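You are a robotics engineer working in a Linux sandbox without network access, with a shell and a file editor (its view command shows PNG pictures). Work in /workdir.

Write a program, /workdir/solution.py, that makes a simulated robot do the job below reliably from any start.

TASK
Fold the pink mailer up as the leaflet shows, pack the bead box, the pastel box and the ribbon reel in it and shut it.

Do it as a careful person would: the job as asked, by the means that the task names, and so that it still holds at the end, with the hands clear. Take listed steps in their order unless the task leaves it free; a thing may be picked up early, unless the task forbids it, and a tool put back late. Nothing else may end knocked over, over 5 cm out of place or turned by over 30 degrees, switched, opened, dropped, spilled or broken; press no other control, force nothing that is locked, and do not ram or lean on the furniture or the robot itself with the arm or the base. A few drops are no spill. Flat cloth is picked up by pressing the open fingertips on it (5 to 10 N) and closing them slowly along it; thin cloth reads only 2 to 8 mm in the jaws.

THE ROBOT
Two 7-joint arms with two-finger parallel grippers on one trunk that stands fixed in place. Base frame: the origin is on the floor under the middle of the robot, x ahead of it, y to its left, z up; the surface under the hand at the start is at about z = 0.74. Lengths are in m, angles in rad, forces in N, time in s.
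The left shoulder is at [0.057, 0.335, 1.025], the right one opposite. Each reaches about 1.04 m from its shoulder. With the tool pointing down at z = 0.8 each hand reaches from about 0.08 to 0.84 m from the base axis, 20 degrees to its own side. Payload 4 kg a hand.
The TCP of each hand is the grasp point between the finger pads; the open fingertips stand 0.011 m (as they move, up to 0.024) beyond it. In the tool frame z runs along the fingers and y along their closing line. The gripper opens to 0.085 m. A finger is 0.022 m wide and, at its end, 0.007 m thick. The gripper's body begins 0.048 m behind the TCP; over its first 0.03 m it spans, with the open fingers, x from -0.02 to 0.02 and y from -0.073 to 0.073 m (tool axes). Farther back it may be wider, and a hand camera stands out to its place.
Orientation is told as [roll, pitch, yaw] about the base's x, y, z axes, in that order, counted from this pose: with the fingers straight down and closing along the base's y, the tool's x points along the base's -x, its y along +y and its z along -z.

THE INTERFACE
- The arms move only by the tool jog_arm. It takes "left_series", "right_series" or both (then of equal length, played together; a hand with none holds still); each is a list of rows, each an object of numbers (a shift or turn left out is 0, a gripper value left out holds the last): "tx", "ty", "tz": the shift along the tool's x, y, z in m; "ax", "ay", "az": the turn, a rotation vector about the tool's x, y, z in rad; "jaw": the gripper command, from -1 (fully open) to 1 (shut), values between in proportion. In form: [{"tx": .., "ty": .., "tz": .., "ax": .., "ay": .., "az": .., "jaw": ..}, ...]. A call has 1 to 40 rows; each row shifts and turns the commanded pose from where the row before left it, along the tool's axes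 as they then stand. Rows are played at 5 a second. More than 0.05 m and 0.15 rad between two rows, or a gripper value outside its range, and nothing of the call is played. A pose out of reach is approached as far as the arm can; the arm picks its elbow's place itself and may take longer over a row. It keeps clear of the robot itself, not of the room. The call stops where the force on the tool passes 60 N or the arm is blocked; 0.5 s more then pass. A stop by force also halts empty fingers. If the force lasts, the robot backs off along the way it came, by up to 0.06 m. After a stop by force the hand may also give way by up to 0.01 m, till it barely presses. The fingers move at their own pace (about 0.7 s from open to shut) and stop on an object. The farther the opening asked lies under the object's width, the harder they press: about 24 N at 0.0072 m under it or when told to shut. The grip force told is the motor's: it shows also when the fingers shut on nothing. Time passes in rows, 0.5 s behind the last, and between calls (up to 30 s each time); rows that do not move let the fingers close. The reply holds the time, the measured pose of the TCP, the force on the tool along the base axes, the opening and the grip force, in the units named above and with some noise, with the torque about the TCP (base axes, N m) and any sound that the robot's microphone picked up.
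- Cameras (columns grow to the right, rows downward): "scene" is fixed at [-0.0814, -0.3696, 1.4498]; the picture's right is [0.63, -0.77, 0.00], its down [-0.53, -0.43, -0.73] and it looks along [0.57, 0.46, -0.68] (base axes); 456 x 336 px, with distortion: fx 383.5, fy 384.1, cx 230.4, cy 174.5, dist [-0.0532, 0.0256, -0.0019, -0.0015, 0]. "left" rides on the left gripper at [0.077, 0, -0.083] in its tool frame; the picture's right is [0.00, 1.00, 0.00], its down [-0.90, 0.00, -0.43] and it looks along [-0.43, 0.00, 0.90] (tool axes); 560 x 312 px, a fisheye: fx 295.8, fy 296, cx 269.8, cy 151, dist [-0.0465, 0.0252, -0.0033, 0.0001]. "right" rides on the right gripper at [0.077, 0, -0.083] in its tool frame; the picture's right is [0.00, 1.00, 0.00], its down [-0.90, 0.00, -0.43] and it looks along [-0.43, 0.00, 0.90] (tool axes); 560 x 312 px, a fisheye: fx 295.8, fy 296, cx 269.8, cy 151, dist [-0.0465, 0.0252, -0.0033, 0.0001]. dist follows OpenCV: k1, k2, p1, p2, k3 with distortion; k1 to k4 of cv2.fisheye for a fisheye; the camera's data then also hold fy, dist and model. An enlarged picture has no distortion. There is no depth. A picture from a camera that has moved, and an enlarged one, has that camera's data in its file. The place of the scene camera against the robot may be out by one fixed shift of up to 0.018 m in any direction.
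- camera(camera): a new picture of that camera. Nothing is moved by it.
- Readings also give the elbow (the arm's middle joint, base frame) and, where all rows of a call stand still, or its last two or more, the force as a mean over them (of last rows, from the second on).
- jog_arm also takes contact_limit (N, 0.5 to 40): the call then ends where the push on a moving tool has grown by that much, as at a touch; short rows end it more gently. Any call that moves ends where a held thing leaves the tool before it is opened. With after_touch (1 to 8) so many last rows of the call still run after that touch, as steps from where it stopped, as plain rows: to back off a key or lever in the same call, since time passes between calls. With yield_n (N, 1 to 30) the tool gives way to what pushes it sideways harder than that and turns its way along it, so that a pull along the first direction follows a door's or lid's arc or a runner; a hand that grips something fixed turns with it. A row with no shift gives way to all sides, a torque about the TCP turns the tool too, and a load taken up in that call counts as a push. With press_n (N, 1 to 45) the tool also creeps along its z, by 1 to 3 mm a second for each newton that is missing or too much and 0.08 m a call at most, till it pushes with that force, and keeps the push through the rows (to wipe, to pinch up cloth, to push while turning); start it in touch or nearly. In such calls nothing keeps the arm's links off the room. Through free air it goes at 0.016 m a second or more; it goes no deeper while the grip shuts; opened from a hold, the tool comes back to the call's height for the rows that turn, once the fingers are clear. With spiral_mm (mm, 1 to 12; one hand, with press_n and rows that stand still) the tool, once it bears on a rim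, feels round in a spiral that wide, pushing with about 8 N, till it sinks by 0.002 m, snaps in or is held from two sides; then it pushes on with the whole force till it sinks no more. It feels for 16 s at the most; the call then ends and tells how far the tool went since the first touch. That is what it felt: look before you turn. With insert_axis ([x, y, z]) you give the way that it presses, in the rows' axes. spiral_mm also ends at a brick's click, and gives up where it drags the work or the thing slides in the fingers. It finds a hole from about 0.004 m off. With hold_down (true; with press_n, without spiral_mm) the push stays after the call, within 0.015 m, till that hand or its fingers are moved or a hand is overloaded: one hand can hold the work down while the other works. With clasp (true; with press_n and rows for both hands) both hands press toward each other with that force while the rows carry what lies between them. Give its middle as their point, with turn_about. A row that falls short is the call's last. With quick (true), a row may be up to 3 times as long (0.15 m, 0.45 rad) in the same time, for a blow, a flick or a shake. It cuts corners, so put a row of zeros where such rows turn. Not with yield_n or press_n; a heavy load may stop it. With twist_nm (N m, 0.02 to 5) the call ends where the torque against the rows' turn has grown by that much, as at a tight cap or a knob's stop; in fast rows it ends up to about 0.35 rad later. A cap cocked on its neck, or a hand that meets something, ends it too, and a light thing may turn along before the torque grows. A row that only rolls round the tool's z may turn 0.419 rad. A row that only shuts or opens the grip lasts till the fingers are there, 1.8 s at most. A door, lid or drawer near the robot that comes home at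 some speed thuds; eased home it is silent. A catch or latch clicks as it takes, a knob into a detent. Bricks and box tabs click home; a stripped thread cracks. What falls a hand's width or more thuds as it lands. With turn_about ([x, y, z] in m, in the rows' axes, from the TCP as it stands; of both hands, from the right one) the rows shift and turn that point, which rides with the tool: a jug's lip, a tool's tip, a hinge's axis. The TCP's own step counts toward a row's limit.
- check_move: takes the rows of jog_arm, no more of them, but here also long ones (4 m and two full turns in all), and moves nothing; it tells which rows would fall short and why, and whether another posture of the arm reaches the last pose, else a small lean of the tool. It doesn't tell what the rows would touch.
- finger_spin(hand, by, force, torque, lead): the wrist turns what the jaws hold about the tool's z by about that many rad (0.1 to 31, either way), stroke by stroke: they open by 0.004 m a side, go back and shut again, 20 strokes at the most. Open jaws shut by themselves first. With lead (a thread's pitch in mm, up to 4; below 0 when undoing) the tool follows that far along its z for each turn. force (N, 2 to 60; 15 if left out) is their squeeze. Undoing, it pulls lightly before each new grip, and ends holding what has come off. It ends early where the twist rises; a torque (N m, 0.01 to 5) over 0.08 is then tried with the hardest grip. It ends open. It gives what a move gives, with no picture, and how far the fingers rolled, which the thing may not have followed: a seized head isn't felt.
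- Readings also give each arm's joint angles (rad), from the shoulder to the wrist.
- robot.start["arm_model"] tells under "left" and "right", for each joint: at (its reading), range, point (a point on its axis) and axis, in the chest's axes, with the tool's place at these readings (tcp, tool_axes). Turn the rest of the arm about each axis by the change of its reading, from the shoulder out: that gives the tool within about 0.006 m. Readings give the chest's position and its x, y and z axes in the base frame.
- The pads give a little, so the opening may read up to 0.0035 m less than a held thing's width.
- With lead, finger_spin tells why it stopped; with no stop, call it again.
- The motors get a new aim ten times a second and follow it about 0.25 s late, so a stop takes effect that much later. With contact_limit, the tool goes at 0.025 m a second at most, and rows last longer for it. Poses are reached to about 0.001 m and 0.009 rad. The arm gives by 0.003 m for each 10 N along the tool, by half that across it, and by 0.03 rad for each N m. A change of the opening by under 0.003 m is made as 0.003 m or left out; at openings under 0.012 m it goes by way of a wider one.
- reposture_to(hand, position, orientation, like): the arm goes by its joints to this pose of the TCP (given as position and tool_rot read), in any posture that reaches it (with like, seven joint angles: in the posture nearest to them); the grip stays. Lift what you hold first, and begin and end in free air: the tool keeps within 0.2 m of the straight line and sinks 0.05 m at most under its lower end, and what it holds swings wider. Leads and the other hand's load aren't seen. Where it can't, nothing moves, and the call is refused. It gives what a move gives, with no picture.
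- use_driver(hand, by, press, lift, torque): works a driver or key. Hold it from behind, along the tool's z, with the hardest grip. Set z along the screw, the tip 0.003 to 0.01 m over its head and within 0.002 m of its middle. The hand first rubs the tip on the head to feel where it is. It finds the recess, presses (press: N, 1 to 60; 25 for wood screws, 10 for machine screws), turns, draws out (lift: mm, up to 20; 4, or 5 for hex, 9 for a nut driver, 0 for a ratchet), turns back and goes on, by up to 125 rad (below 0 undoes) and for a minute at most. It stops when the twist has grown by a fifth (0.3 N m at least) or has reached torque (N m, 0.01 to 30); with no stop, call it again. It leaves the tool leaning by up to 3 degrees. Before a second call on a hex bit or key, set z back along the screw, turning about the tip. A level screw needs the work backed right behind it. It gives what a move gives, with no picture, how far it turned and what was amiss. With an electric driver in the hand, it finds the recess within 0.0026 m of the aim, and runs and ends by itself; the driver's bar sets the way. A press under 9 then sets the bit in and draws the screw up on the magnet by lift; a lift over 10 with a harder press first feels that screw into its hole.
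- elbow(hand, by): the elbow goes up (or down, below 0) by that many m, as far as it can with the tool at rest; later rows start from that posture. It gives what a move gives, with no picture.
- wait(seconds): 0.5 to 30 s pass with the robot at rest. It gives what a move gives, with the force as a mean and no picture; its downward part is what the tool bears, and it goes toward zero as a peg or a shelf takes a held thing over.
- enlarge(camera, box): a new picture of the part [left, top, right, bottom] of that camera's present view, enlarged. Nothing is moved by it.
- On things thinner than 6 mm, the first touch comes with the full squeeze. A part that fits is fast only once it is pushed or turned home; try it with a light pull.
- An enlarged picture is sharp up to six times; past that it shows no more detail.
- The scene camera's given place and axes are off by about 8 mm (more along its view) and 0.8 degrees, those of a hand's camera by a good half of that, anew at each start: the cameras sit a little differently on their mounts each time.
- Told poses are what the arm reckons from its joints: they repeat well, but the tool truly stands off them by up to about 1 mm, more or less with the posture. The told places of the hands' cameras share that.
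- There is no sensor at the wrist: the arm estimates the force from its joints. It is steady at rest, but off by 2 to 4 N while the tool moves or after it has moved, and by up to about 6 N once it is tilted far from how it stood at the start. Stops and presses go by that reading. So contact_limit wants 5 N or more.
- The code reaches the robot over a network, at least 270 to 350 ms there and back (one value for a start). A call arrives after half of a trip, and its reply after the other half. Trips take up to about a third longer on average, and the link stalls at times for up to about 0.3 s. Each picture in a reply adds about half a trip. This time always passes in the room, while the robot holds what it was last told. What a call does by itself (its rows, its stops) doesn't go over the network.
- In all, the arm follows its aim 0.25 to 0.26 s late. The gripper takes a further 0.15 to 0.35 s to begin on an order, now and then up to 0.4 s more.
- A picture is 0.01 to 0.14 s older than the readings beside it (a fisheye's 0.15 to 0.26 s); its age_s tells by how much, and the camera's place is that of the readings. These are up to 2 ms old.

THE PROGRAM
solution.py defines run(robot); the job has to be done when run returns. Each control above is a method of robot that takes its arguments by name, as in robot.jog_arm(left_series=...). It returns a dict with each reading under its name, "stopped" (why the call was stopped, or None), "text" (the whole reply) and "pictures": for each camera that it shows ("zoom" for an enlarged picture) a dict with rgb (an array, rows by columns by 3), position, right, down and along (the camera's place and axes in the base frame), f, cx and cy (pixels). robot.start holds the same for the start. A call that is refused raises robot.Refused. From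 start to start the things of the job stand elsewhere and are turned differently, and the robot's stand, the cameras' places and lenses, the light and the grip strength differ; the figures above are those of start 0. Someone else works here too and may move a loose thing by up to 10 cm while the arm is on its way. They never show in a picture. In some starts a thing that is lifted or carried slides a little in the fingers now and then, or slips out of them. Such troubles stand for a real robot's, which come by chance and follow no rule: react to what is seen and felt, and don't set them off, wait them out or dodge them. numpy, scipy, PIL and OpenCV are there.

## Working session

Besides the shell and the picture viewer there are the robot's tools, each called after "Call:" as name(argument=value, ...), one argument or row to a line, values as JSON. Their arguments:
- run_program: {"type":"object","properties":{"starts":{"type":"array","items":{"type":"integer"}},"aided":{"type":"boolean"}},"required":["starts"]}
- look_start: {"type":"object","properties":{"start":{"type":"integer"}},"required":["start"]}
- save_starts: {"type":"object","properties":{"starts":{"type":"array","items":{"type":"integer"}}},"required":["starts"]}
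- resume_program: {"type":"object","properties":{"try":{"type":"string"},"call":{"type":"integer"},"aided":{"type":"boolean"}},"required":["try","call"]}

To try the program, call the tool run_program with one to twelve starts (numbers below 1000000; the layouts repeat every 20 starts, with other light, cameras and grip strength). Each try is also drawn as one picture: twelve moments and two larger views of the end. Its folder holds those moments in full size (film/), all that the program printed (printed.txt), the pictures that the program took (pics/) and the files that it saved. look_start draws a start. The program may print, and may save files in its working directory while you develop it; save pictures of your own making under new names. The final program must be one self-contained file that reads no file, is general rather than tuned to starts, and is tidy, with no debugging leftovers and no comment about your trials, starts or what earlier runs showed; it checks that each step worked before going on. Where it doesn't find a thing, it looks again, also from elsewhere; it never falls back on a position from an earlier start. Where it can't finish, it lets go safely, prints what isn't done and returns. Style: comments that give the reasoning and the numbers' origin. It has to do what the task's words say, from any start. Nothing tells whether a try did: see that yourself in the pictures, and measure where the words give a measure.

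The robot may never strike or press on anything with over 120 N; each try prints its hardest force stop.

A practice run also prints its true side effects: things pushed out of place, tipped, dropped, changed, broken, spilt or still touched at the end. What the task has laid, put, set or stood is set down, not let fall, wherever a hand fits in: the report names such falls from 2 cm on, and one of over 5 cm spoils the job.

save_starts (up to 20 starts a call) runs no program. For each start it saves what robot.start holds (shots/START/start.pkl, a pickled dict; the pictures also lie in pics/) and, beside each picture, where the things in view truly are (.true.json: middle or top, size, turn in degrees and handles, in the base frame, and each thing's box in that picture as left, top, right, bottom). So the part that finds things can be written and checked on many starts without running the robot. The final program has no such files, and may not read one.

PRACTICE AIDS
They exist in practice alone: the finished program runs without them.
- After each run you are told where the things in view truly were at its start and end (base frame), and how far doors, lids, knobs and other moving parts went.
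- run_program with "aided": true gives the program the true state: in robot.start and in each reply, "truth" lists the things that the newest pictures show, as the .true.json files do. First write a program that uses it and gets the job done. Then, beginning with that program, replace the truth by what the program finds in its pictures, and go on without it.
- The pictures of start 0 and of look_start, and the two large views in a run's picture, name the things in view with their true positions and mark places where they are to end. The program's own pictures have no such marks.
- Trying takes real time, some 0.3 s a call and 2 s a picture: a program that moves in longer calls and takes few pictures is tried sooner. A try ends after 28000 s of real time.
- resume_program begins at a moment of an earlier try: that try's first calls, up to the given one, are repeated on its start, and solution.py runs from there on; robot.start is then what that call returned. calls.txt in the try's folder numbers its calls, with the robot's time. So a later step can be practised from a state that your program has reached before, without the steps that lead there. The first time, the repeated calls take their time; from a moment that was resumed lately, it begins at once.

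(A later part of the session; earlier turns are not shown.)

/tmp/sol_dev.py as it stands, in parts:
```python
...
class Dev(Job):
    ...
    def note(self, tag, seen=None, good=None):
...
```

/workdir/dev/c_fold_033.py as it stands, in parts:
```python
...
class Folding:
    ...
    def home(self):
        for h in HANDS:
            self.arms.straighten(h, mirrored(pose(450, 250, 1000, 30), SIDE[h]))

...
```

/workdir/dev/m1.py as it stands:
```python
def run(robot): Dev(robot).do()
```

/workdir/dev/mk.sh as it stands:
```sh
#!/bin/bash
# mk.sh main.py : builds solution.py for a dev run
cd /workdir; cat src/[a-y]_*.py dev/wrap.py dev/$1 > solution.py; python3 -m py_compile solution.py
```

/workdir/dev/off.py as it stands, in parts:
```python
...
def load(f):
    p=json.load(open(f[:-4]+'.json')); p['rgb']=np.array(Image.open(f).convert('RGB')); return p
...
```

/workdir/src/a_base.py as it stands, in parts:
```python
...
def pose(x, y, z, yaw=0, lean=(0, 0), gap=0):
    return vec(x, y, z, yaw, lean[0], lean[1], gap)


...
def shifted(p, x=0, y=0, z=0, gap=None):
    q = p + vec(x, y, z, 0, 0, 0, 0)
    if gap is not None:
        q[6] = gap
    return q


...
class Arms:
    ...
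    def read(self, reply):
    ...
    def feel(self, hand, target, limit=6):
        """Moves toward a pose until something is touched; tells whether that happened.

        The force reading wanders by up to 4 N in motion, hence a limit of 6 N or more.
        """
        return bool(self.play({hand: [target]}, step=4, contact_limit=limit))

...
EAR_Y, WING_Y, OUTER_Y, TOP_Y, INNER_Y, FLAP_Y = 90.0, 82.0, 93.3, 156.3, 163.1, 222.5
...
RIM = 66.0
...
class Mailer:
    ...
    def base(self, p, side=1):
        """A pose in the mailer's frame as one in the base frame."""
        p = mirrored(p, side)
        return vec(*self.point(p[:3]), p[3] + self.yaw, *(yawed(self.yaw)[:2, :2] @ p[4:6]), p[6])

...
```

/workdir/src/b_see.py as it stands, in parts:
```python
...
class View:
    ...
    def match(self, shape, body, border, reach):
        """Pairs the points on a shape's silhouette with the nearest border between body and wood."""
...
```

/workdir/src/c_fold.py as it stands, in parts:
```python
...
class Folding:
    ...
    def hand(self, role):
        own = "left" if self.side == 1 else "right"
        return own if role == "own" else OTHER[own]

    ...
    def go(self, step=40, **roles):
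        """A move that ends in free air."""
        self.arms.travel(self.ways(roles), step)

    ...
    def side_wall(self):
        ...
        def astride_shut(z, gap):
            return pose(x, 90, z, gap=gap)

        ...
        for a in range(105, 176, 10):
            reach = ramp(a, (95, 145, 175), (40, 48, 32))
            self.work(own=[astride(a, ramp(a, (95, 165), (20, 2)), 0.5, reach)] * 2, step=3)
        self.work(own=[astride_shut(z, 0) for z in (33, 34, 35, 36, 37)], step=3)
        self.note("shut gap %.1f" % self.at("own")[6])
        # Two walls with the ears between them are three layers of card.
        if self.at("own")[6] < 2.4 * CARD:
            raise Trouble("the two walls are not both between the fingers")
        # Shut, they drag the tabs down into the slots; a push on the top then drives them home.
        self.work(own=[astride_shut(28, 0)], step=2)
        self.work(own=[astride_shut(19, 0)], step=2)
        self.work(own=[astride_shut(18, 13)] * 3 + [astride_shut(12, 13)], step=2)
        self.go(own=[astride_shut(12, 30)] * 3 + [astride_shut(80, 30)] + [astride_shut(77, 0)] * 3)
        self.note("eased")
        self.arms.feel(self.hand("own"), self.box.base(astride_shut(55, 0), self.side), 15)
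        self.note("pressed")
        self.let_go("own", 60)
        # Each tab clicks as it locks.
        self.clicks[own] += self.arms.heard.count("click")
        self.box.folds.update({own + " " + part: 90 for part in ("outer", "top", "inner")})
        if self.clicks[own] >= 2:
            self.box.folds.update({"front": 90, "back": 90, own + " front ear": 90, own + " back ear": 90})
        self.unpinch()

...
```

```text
truly, at the end (base frame, m): pink mailer left wall top middle [0.485, 0.079, 0.805], turned to 84.7 degrees (shut 90.0, open 0.0); pink mailer right wall top middle [0.483, -0.102, 0.805], turned to 84.0 degrees (shut 90.0, open 0.0); pink mailer left outer wall middle [0.486, 0.082, 0.773], turned to 89.6 degrees (shut 90.0, open 0.0); pink mailer left front ear middle [0.452, 0.079, 0.772], turned to 89.5 degrees (shut 90.0, open 0.0); pink mailer right outer wall middle [0.483, -0.105, 0.773], turned to 89.6 degrees (shut 90.0, open 0.0); pink mailer left inner wall middle [0.485, 0.075, 0.774], turned to 94.7 degrees (shut 90.0, open 0.0); pink mailer left lid wing middle [0.486, 0.069, 0.779], turned to 94.3 degrees (shut 90.0, open 0.0); pink mailer right inner wall middle [0.483, -0.098, 0.774], turned to 95.3 degrees (shut 90.0, open 0.0); pink mailer right lid wing middle [0.484, -0.092, 0.779], turned to 94.2 degrees (shut 90.0, open 0.0); pink mailer lid middle [0.485, -0.012, 0.802], turned to 91.0 degrees (shut 90.0, open 0.0); pink mailer front wall middle [0.425, -0.011, 0.773], turned to 89.2 degrees (shut 90.0, open 0.0); pink mailer tuck flap middle [0.428, -0.011, 0.772], turned to 88.6 degrees (shut 90.0, open 0.0); pink mailer back wall middle [0.543, -0.012, 0.773], turned to 91.1 degrees (shut 90.0, open 0.0); teal t-shirt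 middle [0.534, 0.561, 0.763], its own corners (two of the hem, then the upper outer ends) [[0.453, 0.519, 0.742], [0.536, 0.481, 0.755], [0.61, 0.491, 0.751], [0.473, 0.65, 0.741]], the middle of its top edge [0.645, 0.558, 0.754], 24% lying open; owl wing middle [0.588, -0.615, 0.745], turned -76.0 degrees; mailer leaflet middle [0.876, -0.09, 0.873], turned -90.0 degrees
truly, parts that move: pink mailer left wall top turns from 90 (shut) to 0 (open) degrees: 0 at the start, 0 to 99.4 on the way, 84.7 at the end; pink mailer left front ear turns from 90 (shut) to 0 (open) degrees: -0 at the start, -8.4 to 164.7 on the way, 89.5 at the end; pink mailer left inner wall turns from 90 (shut) to 0 (open) degrees: 0 at the start, 0 to 109.6 on the way, 94.7 at the end; pink mailer left outer wall turns from 90 (shut) to 0 (open) degrees: -0 at the start, -0 to 90.4 on the way, 89.6 at the end; pink mailer left back ear turns from 90 (shut) to 0 (open) degrees: 0 at the start, -44.2 to 157.1 on the way, 89.5 at the end; pink mailer front wall turns from 90 (shut) to 0 (open) degrees: 0 at the start, 0 to 138.9 on the way, 89.2 at the end; pink mailer right inner wall turns from 90 (shut) to 0 (open) degrees: 0 at the start, 0 to 102.9 on the way, 95.3 at the end; pink mailer back wall turns from 90 (shut) to 0 (open) degrees: -0 at the start, -0 to 152.4 on the way, 91.1 at the end
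The mailer is folded, packed and shut.

start 336: the program ran to its end; ended at 714 s after 344 calls; force stops 0; side effects: none; picture: runs/049_start336/film.png
truly, at the start (base frame, m): pink mailer middle [0.429, -0.05, 0.741], turned -101.0 degrees; bead box middle [0.489, -0.344, 0.749], turned 156.0 degrees; pink mailer inside top [0.433, -0.05, 0.743], turned -101.0 degrees; pastel box middle [0.634, 0.151, 0.748], turned -162.0 degrees; ribbon reel middle [0.647, -0.283, 0.749], turned 119.0 degrees; pink mailer left inner wall middle [0.466, 0.141, 0.741], turned to 0.0 degrees (shut 90.0, open 0.0); pink mailer left wall top middle [0.459, 0.107, 0.741], turned to 0.0 degrees (shut 90.0, open 0.0); pink mailer left back ear middle [0.539, 0.048, 0.741], turned to 0.0 degrees (shut 90.0, open 0.0); pink mailer left outer wall middle [0.453, 0.073, 0.741], turned to -0.0 degrees (shut 90.0, open 0.0); pink mailer left lid wing middle [0.626, 0.02, 0.741], turned to 0.0 degrees (shut 90.0, open 0.0); pink mailer left front ear middle [0.364, 0.081, 0.741], turned to -0.0 degrees (shut 90.0, open 0.0); pink mailer back wall middle [0.519, -0.067, 0.741], turned to -0.0 degrees (shut 90.0, open 0.0); pink mailer lid middle [0.606, -0.083, 0.741], turned to -0.0 degrees (shut 90.0, open 0.0); pink mailer front wall middle [0.341, -0.033, 0.741], turned to 0.0 degrees (shut 90.0, open 0.0); pink mailer right inner wall middle [0.393, -0.24, 0.741], turned to 0.0 degrees (shut 90.0, open 0.0); pink mailer right wall top middle [0.4, -0.207, 0.741], turned to 0.0 degrees (shut 90.0, open 0.0)
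truly, at the end (base frame, m): pink mailer left wall top middle [0.469, 0.061, 0.805], turned to 83.0 degrees (shut 90.0, open 0.0); pink mailer right wall top middle [0.461, -0.119, 0.805], turned to 81.7 degrees (shut 90.0, open 0.0); pink mailer left front ear middle [0.436, 0.062, 0.772], turned to 89.5 degrees (shut 90.0, open 0.0); pink mailer left outer wall middle [0.469, 0.064, 0.773], turned to 89.6 degrees (shut 90.0, open 0.0); pink mailer right outer wall middle [0.46, -0.122, 0.773], turned to 89.6 degrees (shut 90.0, open 0.0); pink mailer left inner wall middle [0.468, 0.057, 0.774], turned to 96.3 degrees (shut 90.0, open 0.0); pink mailer right inner wall middle [0.461, -0.115, 0.774], turned to 97.6 degrees (shut 90.0, open 0.0); pink mailer right lid wing middle [0.461, -0.109, 0.78], turned to 94.2 degrees (shut 90.0, open 0.0); pink mailer lid middle [0.465, -0.029, 0.803], turned to 90.4 degrees (shut 90.0, open 0.0); pink mailer tuck flap middle [0.408, -0.026, 0.774], turned to 89.2 degrees (shut 90.0, open 0.0); pink mailer front wall middle [0.405, -0.026, 0.773], turned to 89.3 degrees (shut 90.0, open 0.0); pink mailer back wall middle [0.523, -0.032, 0.773], turned to 91.1 degrees (shut 90.0, open 0.0); owl wing middle [0.538, -0.565, 0.745], turned -76.0 degrees; owl beak middle [0.646, -0.581, 0.745], turned -55.0 degrees
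truly, parts that move: pink mailer left inner wall turns from 90 (shut) to 0 (open) degrees: 0 at the start, 0 to 109.9 on the way, 96.3 at the end; pink mailer left wall top turns from 90 (shut) to 0 (open) degrees: 0 at the start, -0.1 to 99.7 on the way, 83 at the end; pink mailer left back ear turns from 90 (shut) to 0 (open) degrees: 0 at the start, -31.4 to 154.2 on the way, 89.5 at the end; pink mailer left outer wall turns from 90 (shut) to 0 (open) degrees: -0 at the start, -0 to 90.4 on the way, 89.6 at the end; pink mailer left lid wing turns from 90 (shut) to 0 (open) degrees: 0 at the start, 0 to 157 on the way, 92.4 at the end; pink mailer left front ear turns from 90 (shut) to 0 (open) degrees: -0 at the start, -5.5 to 164.9 on the way, 89.5 at the end; pink mailer back wall turns from 90 (shut) to 0 (open) degrees: -0 at the start, -0 to 149.1 on the way, 91.1 at the end; pink mailer lid turns from 90 (shut) to 0 (open) degrees: -0 at the start, -3.9 to 90.4 on the way, 90.4 at the end
The mailer is folded, packed and shut.

start 337: the program ran to its end; ended at 750 s after 353 calls; force stops 0; side effects: none; picture: runs/049_start337/film.png
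truly, at the start (base frame, m): pink mailer middle [0.432, 0.08, 0.741], turned -122.0 degrees; bead box middle [0.398, -0.196, 0.749], turned -121.0 degrees; pink mailer inside top [0.436, 0.078, 0.743], turned -122.0 degrees; pastel box middle [0.624, 0.271, 0.748], turned -33.0 degrees; ribbon reel middle [0.538, -0.208, 0.749], turned 146.0 degrees; pink mailer right lid wing middle [0.528, -0.105, 0.741], turned to 0.0 degrees (shut 90.0, open 0.0); pink mailer left front ear middle [0.419, 0.226, 0.741], turned to -0.0 degrees (shut 90.0, open 0.0); pink mailer right back ear middle [0.446, -0.066, 0.741], turned to 0.0 degrees (shut 90.0, open 0.0); pink mailer left outer wall middle [0.499, 0.186, 0.741], turned to -0.0 degrees (shut 90.0, open 0.0); pink mailer front wall middle [0.356, 0.128, 0.741], turned to 0.0 degrees (shut 90.0, open 0.0); pink mailer left wall top middle [0.517, 0.215, 0.741], turned to 0.0 degrees (shut 90.0, open 0.0); pink mailer left inner wall middle [0.536, 0.244, 0.741], turned to 0.0 degrees (shut 90.0, open 0.0); pink mailer left back ear middle [0.57, 0.131, 0.741], turned to 0.0 degrees (shut 90.0, open 0.0); pink mailer lid middle [0.584, -0.016, 0.741], turned to -0.0 degrees (shut 90.0, open 0.0); pink mailer right inner wall middle [0.329, -0.084, 0.741], turned to 0.0 degrees (shut 90.0, open 0.0); pink mailer tuck flap middle [0.656, -0.061, 0.741], turned to -0.0 degrees (shut 90.0, open 0.0)
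truly, at the end (base frame, m): pink mailer right wall top middle [0.469, -0.041, 0.805], turned to 88.2 degrees (shut 90.0, open 0.0); pink mailer left wall top middle [0.468, 0.139, 0.805], turned to 86.9 degrees (shut 90.0, open 0.0); pink mailer right outer wall middle [0.469, -0.045, 0.773], turned to 89.6 degrees (shut 90.0, open 0.0); pink mailer left outer wall middle [0.468, 0.142, 0.773], turned to 89.6 degrees (shut 90.0, open 0.0); pink mailer left front ear middle [0.435, 0.139, 0.772], turned to 89.5 degrees (shut 90.0, open 0.0); pink mailer right inner wall middle [0.469, -0.038, 0.774], turned to 91.1 degrees (shut 90.0, open 0.0); pink mailer left inner wall middle [0.468, 0.135, 0.774], turned to 92.4 degrees (shut 90.0, open 0.0); pink mailer right lid wing middle [0.47, -0.031, 0.779], turned to 95.9 degrees (shut 90.0, open 0.0); pink mailer lid middle [0.469, 0.049, 0.802], turned to 91.1 degrees (shut 90.0, open 0.0); pink mailer front wall middle [0.409, 0.048, 0.773], turned to 89.2 degrees (shut 90.0, open 0.0); pink mailer tuck flap middle [0.412, 0.048, 0.772], turned to 88.5 degrees (shut 90.0, open 0.0); pink mailer back wall middle [0.527, 0.049, 0.773], turned to 91.2 degrees (shut 90.0, open 0.0); mailer leaflet middle [0.829, -0.052, 0.873], turned -89.0 degrees; teal t-shirt middle [0.484, 0.661, 0.763], its own corners (two of the hem, then the upper outer ends) [[0.403, 0.619, 0.742], [0.486, 0.58, 0.755], [0.56, 0.591, 0.751], [0.424, 0.75, 0.741]], the middle of its top edge [0.596, 0.657, 0.754], 24% lying open
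truly, parts that move: pink mailer right lid wing turns from 90 (shut) to 0 (open) degrees: 0 at the start, 0 to 162.9 on the way, 95.9 at the end; pink mailer left front ear turns from 90 (shut) to 0 (open) degrees: -0 at the start, -8.5 to 164.6 on the way, 89.5 at the end; pink mailer right back ear turns from 90 (shut) to 0 (open) degrees: 0 at the start, -40.4 to 158.5 on the way, 89.5 at the end; pink mailer left outer wall turns from 90 (shut) to 0 (open) degrees: -0 at the start, -0 to 90.4 on the way, 89.6 at the end; pink mailer front wall turns from 90 (shut) to 0 (open) degrees: 0 at the start, 0 to 139 on the way, 89.2 at the end; pink mailer left wall top turns from 90 (shut) to 0 (open) degrees: 0 at the start, 0 to 99.4 on the way, 86.9 at the end; pink mailer left inner wall turns from 90 (shut) to 0 (open) degrees: 0 at the start, 0 to 107.6 on the way, 92.4 at the end; pink mailer left back ear turns from 90 (shut) to 0 (open) degrees: 0 at the start, -40.4 to 157.6 on the way, 89.5 at the end
The mailer is folded, packed and shut.

start 329: the program ran to its end; ended at 846 s after 379 calls; force stops 0; side effects: none; picture: runs/049_start329/film.png
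truly, at the start (base frame, m): pink mailer middle [0.453, 0.079, 0.741], turned 27.0 degrees; bead box middle [0.272, -0.222, 0.749], turned 44.0 degrees; pink mailer inside top [0.451, 0.083, 0.743], turned 27.0 degrees; pastel box middle [0.59, 0.285, 0.748], turned 124.0 degrees; ribbon reel middle [0.504, -0.208, 0.749], turned -17.0 degrees; pink mailer right back ear middle [0.516, 0.212, 0.741], turned to 0.0 degrees (shut 90.0, open 0.0); pink mailer right outer wall middle [0.564, 0.136, 0.741], turned to -0.0 degrees (shut 90.0, open 0.0); pink mailer right wall top middle [0.595, 0.152, 0.741], turned to 0.0 degrees (shut 90.0, open 0.0); pink mailer back wall middle [0.411, 0.16, 0.741], turned to -0.0 degrees (shut 90.0, open 0.0); pink mailer right lid wing middle [0.465, 0.288, 0.741], turned to 0.0 degrees (shut 90.0, open 0.0); pink mailer right inner wall middle [0.626, 0.168, 0.741], turned to 0.0 degrees (shut 90.0, open 0.0); pink mailer lid middle [0.371, 0.239, 0.741], turned to -0.0 degrees (shut 90.0, open 0.0); pink mailer right front ear middle [0.597, 0.053, 0.741], turned to -0.0 degrees (shut 90.0, open 0.0); pink mailer front wall middle [0.494, -0.001, 0.741], turned to 0.0 degrees (shut 90.0, open 0.0); pink mailer tuck flap middle [0.332, 0.315, 0.741], turned to -0.0 degrees (shut 90.0, open 0.0); pink mailer left front ear middle [0.39, -0.053, 0.741], turned to -0.0 degrees (shut 90.0, open 0.0)
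truly, at the end (base frame, m): pink mailer right wall top middle [0.463, -0.085, 0.805], turned to 86.0 degrees (shut 90.0, open 0.0); pink mailer left wall top middle [0.468, 0.095, 0.805], turned to 89.2 degrees (shut 90.0, open 0.0); pink mailer right outer wall middle [0.463, -0.088, 0.773], turned to 89.6 degrees (shut 90.0, open 0.0); pink mailer left outer wall middle [0.468, 0.099, 0.773], turned to 89.6 degrees (shut 90.0, open 0.0); pink mailer left front ear middle [0.435, 0.096, 0.772], turned to 89.5 degrees (shut 90.0, open 0.0); pink mailer right inner wall middle [0.463, -0.081, 0.774], turned to 93.3 degrees (shut 90.0, open 0.0); pink mailer right lid wing middle [0.464, -0.074, 0.779], turned to 96.0 degrees (shut 90.0, open 0.0); pink mailer left inner wall middle [0.468, 0.092, 0.774], turned to 90.2 degrees (shut 90.0, open 0.0); pink mailer lid middle [0.466, 0.005, 0.802], turned to 91.3 degrees (shut 90.0, open 0.0); pink mailer front wall middle [0.406, 0.007, 0.773], turned to 89.3 degrees (shut 90.0, open 0.0); pink mailer tuck flap middle [0.409, 0.007, 0.772], turned to 88.3 degrees (shut 90.0, open 0.0); pink mailer back wall middle [0.524, 0.004, 0.773], turned to 91.0 degrees (shut 90.0, open 0.0); owl wing middle [0.488, -0.515, 0.745], turned -76.0 degrees; mailer leaflet middle [0.775, 0.016, 0.873], turned -88.0 degrees; owl belly middle [0.448, -0.615, 0.745], turned -114.0 degrees
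truly, parts that move: pink mailer right back ear turns from 90 (shut) to 0 (open) degrees: 0 at the start, -37.7 to 157.5 on the way, 89.5 at the end; pink mailer right outer wall turns from 90 (shut) to 0 (open) degrees: -0 at the start, -0.1 to 90.4 on the way, 89.6 at the end; pink mailer right wall top turns from 90 (shut) to 0 (open) degrees: 0 at the start, 0 to 99 on the way, 86 at the end; pink mailer back wall turns from 90 (shut) to 0 (open) degrees: -0 at the start, -0 to 150.7 on the way, 91 at the end; pink mailer right lid wing turns from 90 (shut) to 0 (open) degrees: 0 at the start, 0 to 163 on the way, 96 at the end; pink mailer right inner wall turns from 90 (shut) to 0 (open) degrees: 0 at the start, 0 to 110.2 on the way, 93.3 at the end; pink mailer lid turns from 90 (shut) to 0 (open) degrees: -0 at the start, -3.8 to 91.3 on the way, 91.3 at the end; pink mailer right front ear turns from 90 (shut) to 0 (open) degrees: -0 at the start, -5.8 to 163.4 on the way, 89.5 at the end
The mailer is folded, packed and shut.

start 335: the program ran to its end; ended at 848 s after 399 calls; force stops 0; side effects: none; picture: runs/049_start335/film.png
truly, at the start (base frame, m): pink mailer middle [0.326, -0.025, 0.741], turned -97.0 degrees; bead box middle [0.565, -0.234, 0.749], turned -108.0 degrees; pink mailer inside top [0.33, -0.025, 0.743], turned -97.0 degrees; pastel box middle [0.485, 0.323, 0.748], turned -178.0 degrees; ribbon reel middle [0.354, -0.315, 0.749], turned -51.0 degrees; pink mailer left back ear middle [0.429, 0.079, 0.741], turned to 0.0 degrees (shut 90.0, open 0.0); pink mailer left lid wing middle [0.518, 0.057, 0.741], turned to 0.0 degrees (shut 90.0, open 0.0); pink mailer left outer wall middle [0.342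, 0.099, 0.741], turned to -0.0 degrees (shut 90.0, open 0.0); pink mailer left wall top middle [0.346, 0.134, 0.741], turned to 0.0 degrees (shut 90.0, open 0.0); pink mailer left inner wall middle [0.35, 0.168, 0.741], turned to 0.0 degrees (shut 90.0, open 0.0); pink mailer back wall middle [0.416, -0.036, 0.741], turned to -0.0 degrees (shut 90.0, open 0.0); pink mailer lid middle [0.504, -0.047, 0.741], turned to -0.0 degrees (shut 90.0, open 0.0); pink mailer right lid wing middle [0.492, -0.152, 0.741], turned to 0.0 degrees (shut 90.0, open 0.0); pink mailer right back ear middle [0.4, -0.151, 0.741], turned to 0.0 degrees (shut 90.0, open 0.0); pink mailer left front ear middle [0.252, 0.102, 0.741], turned to -0.0 degrees (shut 90.0, open 0.0); pink mailer tuck flap middle [0.589, -0.058, 0.741], turned to -0.0 degrees (shut 90.0, open 0.0)
truly, at the end (base frame, m): pink mailer right wall top middle [0.462, -0.085, 0.805], turned to 82.5 degrees (shut 90.0, open 0.0); pink mailer left wall top middle [0.47, 0.095, 0.804], turned to 92.8 degrees (shut 90.0, open 0.0); pink mailer right outer wall middle [0.462, -0.089, 0.773], turned to 89.6 degrees (shut 90.0, open 0.0); pink mailer left front ear middle [0.437, 0.096, 0.772], turned to 89.5 degrees (shut 90.0, open 0.0); pink mailer left outer wall middle [0.47, 0.098, 0.773], turned to 89.6 degrees (shut 90.0, open 0.0); pink mailer right inner wall middle [0.462, -0.081, 0.774], turned to 96.8 degrees (shut 90.0, open 0.0); pink mailer right lid wing middle [0.463, -0.075, 0.779], turned to 95.6 degrees (shut 90.0, open 0.0); pink mailer left lid wing middle [0.47, 0.085, 0.779], turned to 94.8 degrees (shut 90.0, open 0.0); pink mailer left inner wall middle [0.47, 0.091, 0.773], turned to 86.6 degrees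 (shut 90.0, open 0.0); pink mailer lid middle [0.466, 0.005, 0.802], turned to 91.1 degrees (shut 90.0, open 0.0); pink mailer front wall middle [0.407, 0.007, 0.773], turned to 89.3 degrees (shut 90.0, open 0.0); pink mailer tuck flap middle [0.41, 0.007, 0.772], turned to 88.5 degrees (shut 90.0, open 0.0); pink mailer back wall middle [0.524, 0.002, 0.773], turned to 91.1 degrees (shut 90.0, open 0.0); mailer leaflet middle [0.778, -0.022, 0.873], turned -91.0 degrees; owl wing middle [0.488, -0.565, 0.745], turned -76.0 degrees; teal t-shirt middle [0.434, 0.611, 0.763], its own corners (two of the hem, then the upper outer ends) [[0.353, 0.569, 0.742], [0.436, 0.531, 0.755], [0.51, 0.541, 0.751], [0.373, 0.7, 0.741]], the middle of its top edge [0.545, 0.608, 0.754], 24% lying open
truly, parts that move: pink mailer left back ear turns from 90 (shut) to 0 (open) degrees: 0 at the start, -38.4 to 156.5 on the way, 89.5 at the end; pink mailer left lid wing turns from 90 (shut) to 0 (open) degrees: 0 at the start, 0 to 161 on the way, 94.8 at the end; pink mailer left outer wall turns from 90 (shut) to 0 (open) degrees: -0 at the start, -0 to 90.4 on the way, 89.6 at the end; pink mailer left wall top turns from 90 (shut) to 0 (open) degrees: 0 at the start, 0 to 99.7 on the way, 92.8 at the end; pink mailer left inner wall turns from 90 (shut) to 0 (open) degrees: 0 at the start, 0 to 108.6 on the way, 86.6 at the end; pink mailer back wall turns from 90 (shut) to 0 (open) degrees: -0 at the start, -0 to 150.8 on the way, 91.1 at the end; pink mailer lid turns from 90 (shut) to 0 (open) degrees: -0 at the start, -3.6 to 91.1 on the way, 91.1 at the end; pink mailer right lid wing turns from 90 (shut) to 0 (open) degrees: 0 at the start, 0 to 162.6 on the way, 95.6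 at the end
Trouble with packing the pastel box: the left hand has lost its hold.
The mailer is folded, packed and shut.

start 323: the program ran to its end; ended at 784 s after 370 calls; force stops 0; side effects: none; picture: runs/049_start323/film.png
truly, at the start (base frame, m): pink mailer middle [0.367, -0.047, 0.741], turned -91.0 degrees; bead box middle [0.429, -0.339, 0.749], turned -127.0 degrees; pink mailer inside top [0.371, -0.047, 0.743], turned -91.0 degrees; pastel box middle [0.508, 0.242, 0.748], turned 124.0 degrees; ribbon reel middle [0.54, -0.253, 0.749], turned -97.0 degrees; pink mailer right lid wing middle [0.545, -0.156, 0.741], turned to 0.0 degrees (shut 90.0, open 0.0); pink mailer right back ear middle [0.454, -0.165, 0.741], turned to 0.0 degrees (shut 90.0, open 0.0); pink mailer right inner wall middle [0.363, -0.241, 0.741], turned to 0.0 degrees (shut 90.0, open 0.0); pink mailer right wall top middle [0.364, -0.207, 0.741], turned to 0.0 degrees (shut 90.0, open 0.0); pink mailer left back ear middle [0.458, 0.067, 0.741], turned to 0.0 degrees (shut 90.0, open 0.0); pink mailer left wall top middle [0.37, 0.113, 0.741], turned to 0.0 degrees (shut 90.0, open 0.0); pink mailer left outer wall middle [0.369, 0.078, 0.741], turned to -0.0 degrees (shut 90.0, open 0.0); pink mailer right outer wall middle [0.365, -0.172, 0.741], turned to -0.0 degrees (shut 90.0, open 0.0); pink mailer left inner wall middle [0.371, 0.147, 0.741], turned to 0.0 degrees (shut 90.0, open 0.0); pink mailer left lid wing middle [0.549, 0.055, 0.741], turned to 0.0 degrees (shut 90.0, open 0.0); owl wing middle [0.488, -0.565, 0.745], turned -76.0 degrees
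truly, at the end (base frame, m): pink mailer right wall top middle [0.453, -0.085, 0.805], turned to 86.0 degrees (shut 90.0, open 0.0); pink mailer left wall top middle [0.455, 0.095, 0.805], turned to 90.1 degrees (shut 90.0, open 0.0); pink mailer right outer wall middle [0.453, -0.089, 0.773], turned to 89.6 degrees (shut 90.0, open 0.0); pink mailer left outer wall middle [0.455, 0.098, 0.773], turned to 89.6 degrees (shut 90.0, open 0.0); pink mailer left front ear middle [0.422, 0.095, 0.772], turned to 89.5 degrees (shut 90.0, open 0.0); pink mailer right inner wall middle [0.453, -0.081, 0.774], turned to 93.3 degrees (shut 90.0, open 0.0); pink mailer right lid wing middle [0.454, -0.075, 0.779], turned to 95.6 degrees (shut 90.0, open 0.0); pink mailer left inner wall middle [0.455, 0.091, 0.774], turned to 89.3 degrees (shut 90.0, open 0.0); pink mailer lid middle [0.455, 0.005, 0.803], turned to 90.8 degrees (shut 90.0, open 0.0); pink mailer tuck flap middle [0.398, 0.006, 0.773], turned to 88.8 degrees (shut 90.0, open 0.0); pink mailer front wall middle [0.395, 0.006, 0.773], turned to 89.2 degrees (shut 90.0, open 0.0); pink mailer back wall middle [0.513, 0.004, 0.773], turned to 91.2 degrees (shut 90.0, open 0.0); mailer leaflet middle [0.777, -0.053, 0.873], turned -92.0 degrees; teal t-shirt middle [0.434, 0.611, 0.763], its own corners (two of the hem, then the upper outer ends) [[0.353, 0.569, 0.742], [0.436, 0.531, 0.755], [0.51, 0.541, 0.751], [0.373, 0.7, 0.741]], the middle of its top edge [0.545, 0.608, 0.754], 24% lying open; owl beak middle [0.596, -0.581, 0.745], turned -55.0 degrees
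truly, parts that move: pink mailer right lid wing turns from 90 (shut) to 0 (open) degrees: 0 at the start, 0 to 162.1 on the way, 95.6 at the end; pink mailer right back ear turns from 90 (shut) to 0 (open) degrees: 0 at the start, -30.9 to 160 on the way, 89.5 at the end; pink mailer right inner wall turns from 90 (shut) to 0 (open) degrees: 0 at the start, 0 to 109.3 on the way, 93.3 at the end; pink mailer right wall top turns from 90 (shut) to 0 (open) degrees: 0 at the start, 0 to 98.9 on the way, 86 at the end; pink mailer left back ear turns from 90 (shut) to 0 (open) degrees: 0 at the start, -30.9 to 157.5 on the way, 89.5 at the end; pink mailer left wall top turns from 90 (shut) to 0 (open) degrees: 0 at the start, 0 to 99.6 on the way, 90.1 at the end; pink mailer left outer wall turns from 90 (shut) to 0 (open) degrees: -0 at the start, -0 to 90.4 on the way, 89.6 at the end; pink mailer right outer wall turns from 90 (shut) to 0 (open) degrees: -0 at the start, -0.1 to 90.4 on the way, 89.6 at the end
The mailer is folded, packed and shut.

start 326: the program ran to its end; ended at 777 s after 374 calls; force stops 0; side effects: none; picture: runs/049_start326/film.png
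truly, at the start (base frame, m): pink mailer middle [0.312, -0.087, 0.741], turned -97.0 degrees; bead box middle [0.577, -0.339, 0.749], turned -51.0 degrees; pink mailer inside top [0.316, -0.087, 0.743], turned -97.0 degrees; pastel box middle [0.614, 0.185, 0.748], turned 133.0 degrees; ribbon reel middle [0.435, -0.324, 0.749], turned -86.0 degrees; owl beak middle [0.596, -0.631, 0.745], turned -55.0 degrees; owl wing middle [0.488, -0.615, 0.745], turned -76.0 degrees; pink mailer left lid wing middle [0.504, -0.005, 0.741], turned to 0.0 degrees (shut 90.0, open 0.0); eye disc middle [0.573, -0.725, 0.745], turned 90.0 degrees; pink mailer left back ear middle [0.415, 0.017, 0.741], turned to 0.0 degrees (shut 90.0, open 0.0); owl belly middle [0.448, -0.715, 0.745], turned -114.0 degrees; pink mailer left inner wall middle [0.337, 0.106, 0.741], turned to 0.0 degrees (shut 90.0, open 0.0); pink mailer left wall top middle [0.332, 0.072, 0.741], turned to 0.0 degrees (shut 90.0, open 0.0); pink mailer lid middle [0.49, -0.109, 0.741], turned to -0.0 degrees (shut 90.0, open 0.0); pink mailer tuck flap middle [0.574, -0.12, 0.741], turned to -0.0 degrees (shut 90.0, open 0.0); pink mailer left outer wall middle [0.328, 0.037, 0.741], turned to -0.0 degrees (shut 90.0, open 0.0)
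truly, at the end (base frame, m): pink mailer right wall top middle [0.461, -0.094, 0.805], turned to 85.9 degrees (shut 90.0, open 0.0); pink mailer left wall top middle [0.462, 0.086, 0.805], turned to 87.1 degrees (shut 90.0, open 0.0); pink mailer right outer wall middle [0.461, -0.098, 0.773], turned to 89.6 degrees (shut 90.0, open 0.0); pink mailer left outer wall middle [0.462, 0.089, 0.773], turned to 89.6 degrees (shut 90.0, open 0.0); pink mailer left front ear middle [0.429, 0.086, 0.772], turned to 89.5 degrees (shut 90.0, open 0.0); pink mailer right inner wall middle [0.461, -0.09, 0.774], turned to 93.5 degrees (shut 90.0, open 0.0); pink mailer left inner wall middle [0.462, 0.082, 0.774], turned to 92.3 degrees (shut 90.0, open 0.0); pink mailer right lid wing middle [0.462, -0.084, 0.779], turned to 95.1 degrees (shut 90.0, open 0.0); pink mailer left lid wing middle [0.462, 0.075, 0.779], turned to 96.7 degrees (shut 90.0, open 0.0); pink mailer lid middle [0.462, -0.004, 0.802], turned to 91.1 degrees (shut 90.0, open 0.0); pink mailer front wall middle [0.402, -0.004, 0.773], turned to 89.2 degrees (shut 90.0, open 0.0); pink mailer tuck flap middle [0.405, -0.004, 0.772], turned to 88.4 degrees (shut 90.0, open 0.0); pink mailer back wall middle [0.52, -0.004, 0.773], turned to 91.2 degrees (shut 90.0, open 0.0); mailer leaflet middle [0.776, -0.094, 0.873], turned -88.0 degrees; teal t-shirt middle [0.434, 0.561, 0.763], its own corners (two of the hem, then the upper outer ends) [[0.353, 0.519, 0.742], [0.436, 0.481, 0.755], [0.51, 0.491, 0.751], [0.373, 0.65, 0.741]], the middle of its top edge [0.545, 0.558, 0.754], 24% lying open; owl wing middle [0.488, -0.615, 0.745], turned -76.0 degrees
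truly, parts that move: pink mailer left lid wing turns from 90 (shut) to 0 (open) degrees: 0 at the start, 0 to 164.4 on the way, 96.7 at the end; pink mailer left back ear turns from 90 (shut) to 0 (open) degrees: 0 at the start, -35.9 to 157.1 on the way, 89.5 at the end; pink mailer left inner wall turns from 90 (shut) to 0 (open) degrees: 0 at the start, 0 to 109.9 on the way, 92.3 at the end; pink mailer left wall top turns from 90 (shut) to 0 (open) degrees: 0 at the start, 0 to 99.6 on the way, 87.1 at the end; pink mailer lid turns from 90 (shut) to 0 (open) degrees: -0 at the start, -3.8 to 91.1 on the way, 91.1 at the end; pink mailer tuck flap turns from 90 (shut) to 0 (open) degrees: -0 at the start, -0.5 to 109.2 on the way, 88.4 at the end; pink mailer left outer wall turns from 90 (shut) to 0 (open) degrees: -0 at the start, -0 to 90.4 on the way, 89.6 at the end; pink mailer right lid wing turns from 90 (shut) to 0 (open) degrees: 0 at the start, 0 to 161.7 on the way, 95.1 at the end
The mailer is folded, packed and shut.
```

```bash
cd /workdir; cat > dev/t23.py <<'E'
import glob,pickle,sys,re,numpy as np
for d in sorted(sum([glob.glob('runs/%s_*'%r) for r in sys.argv[1:]],[])):
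    L=open(d+'/log.txt').read().split('\n'); N=open(d+'/notes.txt').read().split('\n')
    views=sorted(glob.glob(d+'/view*.pkl'))
    o=''
    for l in N:
        m=re.match(r'#(\d+) pressed',l)
        if not m: continue
        k=int(m.group(1))
        row=[x for x in L if x.startswith('%d t='%k)][0]; prev=[x for x in L if x.startswith('%d t='%(k-1))][0]
        P=row.split(' | ')
        M=[float(x) for x in re.match(r'M (\S+),(\S+),',P[2]).groups()]
        for h,p in zip(('left','right'),P[:2]):
            a=np.array(re.search(r'aim \[(.*?)\]',p).group(1).split(),float); off=np.array(re.search(r'off \[(.*?)\]',p).group(1).split(),float); f=np.array(re.search(r' f \[(.*?)\]',p).group(1).split(),float)
            if abs(a[1]-M[1])>70:
                T=pickle.load(open([v for v in views if int(v[-7:-4])>k][0],'rb'))[5]
                top=T['pink mailer %s wall top'%h]['now']
                if top>70: o+=' | %s y%.1f z%.1f aimz %.1f f%.0f top %.1f'%(h[0],abs(a[1]+off[1]-M[1]),a[2]+off[2]-740,a[2]-740,f[2],top)
    T=pickle.load(open(views[-1],'rb'))[5]
    print(d[5:],o,' | end',T['pink mailer right wall top']['now'],T['pink mailer left wall top']['now'])
E
python3 dev/t23.py 045 047 049
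```

```text
045_start121  | r y88.5 z66.1 aimz 54.9 f3 top 86.9 | l y88.1 z66.6 aimz 54.9 f-0 top 86.3  | end 86.7 92.5
045_start200  | r y89.9 z66.7 aimz 55.5 f1 top 86.3 | l y92.1 z66.8 aimz 55.5 f2 top 83.7  | end 86.2 92.6
045_start211  | r y88.2 z66.4 aimz 54.5 f1 top 87.0 | l y90.6 z66.7 aimz 54.5 f2 top 86.7  | end 87.0 87.3
045_start216  | r y89.0 z66.3 aimz 54.7 f2 top 87.7 | l y90.0 z67.1 aimz 54.7 f0 top 84.3  | end 87.5 92.8
045_start229  | r y89.2 z66.5 aimz 54.9 f3 top 86.2 | l y91.5 z66.9 aimz 54.9 f2 top 83.3  | end 79.2 93.1
045_start237  | r y90.2 z66.7 aimz 55.6 f1 top 85.0 | l y91.5 z67.2 aimz 55.6 f2 top 83.3  | end 85.2 83.6
045_start242  | r y90.7 z66.3 aimz 54.0 f3 top 87.3 | l y89.6 z66.8 aimz 54.0 f2 top 86.2  | end 87.3 92.8
045_start244  | r y88.4 z66.5 aimz 55.1 f1 top 87.8 | l y90.0 z66.5 aimz 55.1 f1 top 86.7  | end 87.7 92.7
045_start250  | r y89.3 z66.5 aimz 54.6 f2 top 86.3 | l y89.5 z66.4 aimz 54.6 f2 top 87.0  | end 86.4 86.8
045_start252  | r y91.3 z66.9 aimz 55.2 f3 top 85.0 | l y90.3 z67.2 aimz 55.2 f4 top 83.7  | end 85.1 83.7
045_start267  | r y88.2 z66.4 aimz 54.1 f-0 top 87.2 | l y91.3 z67.2 aimz 54.1 f2 top 85.8  | end 87.1 91.0
045_start284  | r y90.0 z66.9 aimz 55.6 f2 top 81.7 | l y90.5 z66.5 aimz 55.6 f0 top 85.9  | end 81.9 92.8
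047_start301  | r y90.2 z67.4 aimz 55.5 f1 top 85.4 | l y87.7 z66.9 aimz 55.5 f2 top 88.1  | end 85.3 92.8
047_start303  | r y89.0 z66.5 aimz 55.0 f2 top 86.4 | l y89.8 z66.7 aimz 55.0 f2 top 85.3  | end 86.3 88.4
047_start305  | r y89.1 z66.6 aimz 55.3 f2 top 87.5 | l y91.4 z66.6 aimz 55.3 f4 top 85.0  | end 87.2 85.3
047_start306  | r y90.4 z66.8 aimz 55.3 f1 top 84.8 | l y91.5 z66.8 aimz 55.3 f5 top 83.9  | end 84.9 85.7
047_start307  | r y87.3 z65.8 aimz 54.9 f-1 top 88.0 | l y91.4 z66.7 aimz 54.9 f2 top 87.7  | end 87.8 92.9
047_start308  | r y90.6 z66.8 aimz 55.3 f2 top 84.1 | l y88.7 z66.6 aimz 55.3 f1 top 87.5  | end 84.2 87.5
047_start309  | r y90.0 z67.0 aimz 54.6 f3 top 84.8 | l y92.3 z66.9 aimz 54.6 f2 top 83.6  | end 84.9 88.8
047_start313  | r y90.5 z66.6 aimz 55.3 f1 top 86.8 | l y90.0 z67.6 aimz 55.3 f3 top 73.6 | l y90.8 z66.6 aimz 55.3 f3 top 84.3  | end 86.7 89.2
047_start314  | r y91.0 z66.6 aimz 54.6 f1 top 85.9 | l y89.3 z66.6 aimz 54.6 f2 top 88.0  | end 85.9 93.7
047_start315  | r y89.4 z66.8 aimz 54.9 f2 top 86.5 | l y90.8 z66.7 aimz 54.9 f1 top 84.2  | end 86.4 84.3
047_start318  | r y90.6 z66.9 aimz 54.9 f2 top 84.6 | l y90.3 z66.7 aimz 54.9 f2 top 85.7  | end 84.6 85.8
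047_start319  | r y91.0 z66.6 aimz 55.2 f1 top 85.7 | l y89.8 z66.8 aimz 55.2 f2 top 87.1  | end 85.6 87.2
049_start320  | r y87.8 z66.3 aimz 54.1 f-1 top 88.8 | l y90.9 z66.8 aimz 54.1 f2 top 85.2  | end 88.4 87.8
049_start322  | r y90.2 z67.1 aimz 54.4 f2 top 86.0 | l y88.4 z66.7 aimz 54.4 f2 top 86.4  | end 86.1 86.6
049_start323  | r y88.4 z66.5 aimz 55.3 f0 top 86.0 | l y91.1 z66.7 aimz 55.3 f3 top 86.0  | end 86.0 90.1
049_start324  | r y89.9 z66.8 aimz 56.0 f0 top 86.0 | l y92.1 z67.6 aimz 56.0 f1 top 82.4  | end 86.0 84.4
049_start326  | r y88.8 z66.5 aimz 54.5 f1 top 85.9 | l y88.7 z66.7 aimz 54.5 f1 top 86.7  | end 85.9 87.1
049_start329  | r y89.4 z66.6 aimz 55.2 f1 top 86.0 | l y91.6 z66.6 aimz 55.2 f2 top 86.7  | end 86.0 89.2
049_start330  | r y88.8 z66.6 aimz 54.6 f1 top 85.2 | l y90.3 z66.6 aimz 54.6 f2 top 86.6  | end 85.3 91.5
049_start331  | r y87.8 z67.0 aimz 55.0 f1 top 83.5 | l y90.4 z66.2 aimz 55.0 f2 top 86.3  | end 83.6 92.8
049_start332  | r y91.9 z66.8 aimz 55.5 f1 top 83.8 | l y90.5 z67.2 aimz 55.5 f1 top 84.5  | end 84.0 84.7
049_start335  | r y90.9 z66.8 aimz 54.9 f3 top 82.2 | l y89.8 z66.8 aimz 54.9 f0 top 84.9  | end 82.5 92.8
049_start336  | r y91.3 z66.7 aimz 56.1 f3 top 81.6 | l y93.4 z66.7 aimz 56.1 f4 top 82.8  | end 81.7 83.0
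049_start337  | r y88.2 z66.1 aimz 54.1 f2 top 88.5 | l y89.0 z66.4 aimz 54.1 f1 top 86.8  | end 88.2 86.9
```

```bash
cd /workdir; python3 - <<'E'
p='src/c_fold.py'; s=open(p).read()
old='''        self.go(own=[astride_shut(12, 30)] * 3 + [astride_shut(80, 30)] + [astride_shut(77, 0)] * 3)
        self.note("eased")
        self.arms.feel(self.hand("own"), self.box.base(astride_shut(55, 0), self.side), 15)
'''
new='''        over_inner = pose(x, OUTER_Y - (INNER_Y - TOP_Y), RIM + 11)
        self.go(own=[astride_shut(12, 30)] * 3 + [astride_shut(80, 30)] + [over_inner] * 3)
        self.note("eased")
        self.arms.feel(own, self.box.base(shifted(over_inner, z=-22), self.side), 15)
'''
assert old in s
s=s.replace(old,new)
s=s.replace("a push on the top then drives them home.","a push from above on the inner wall drives them home.")
open(p,'w').write(s)
E
dev/mk.sh m1.py
```

```text
(no output)
```

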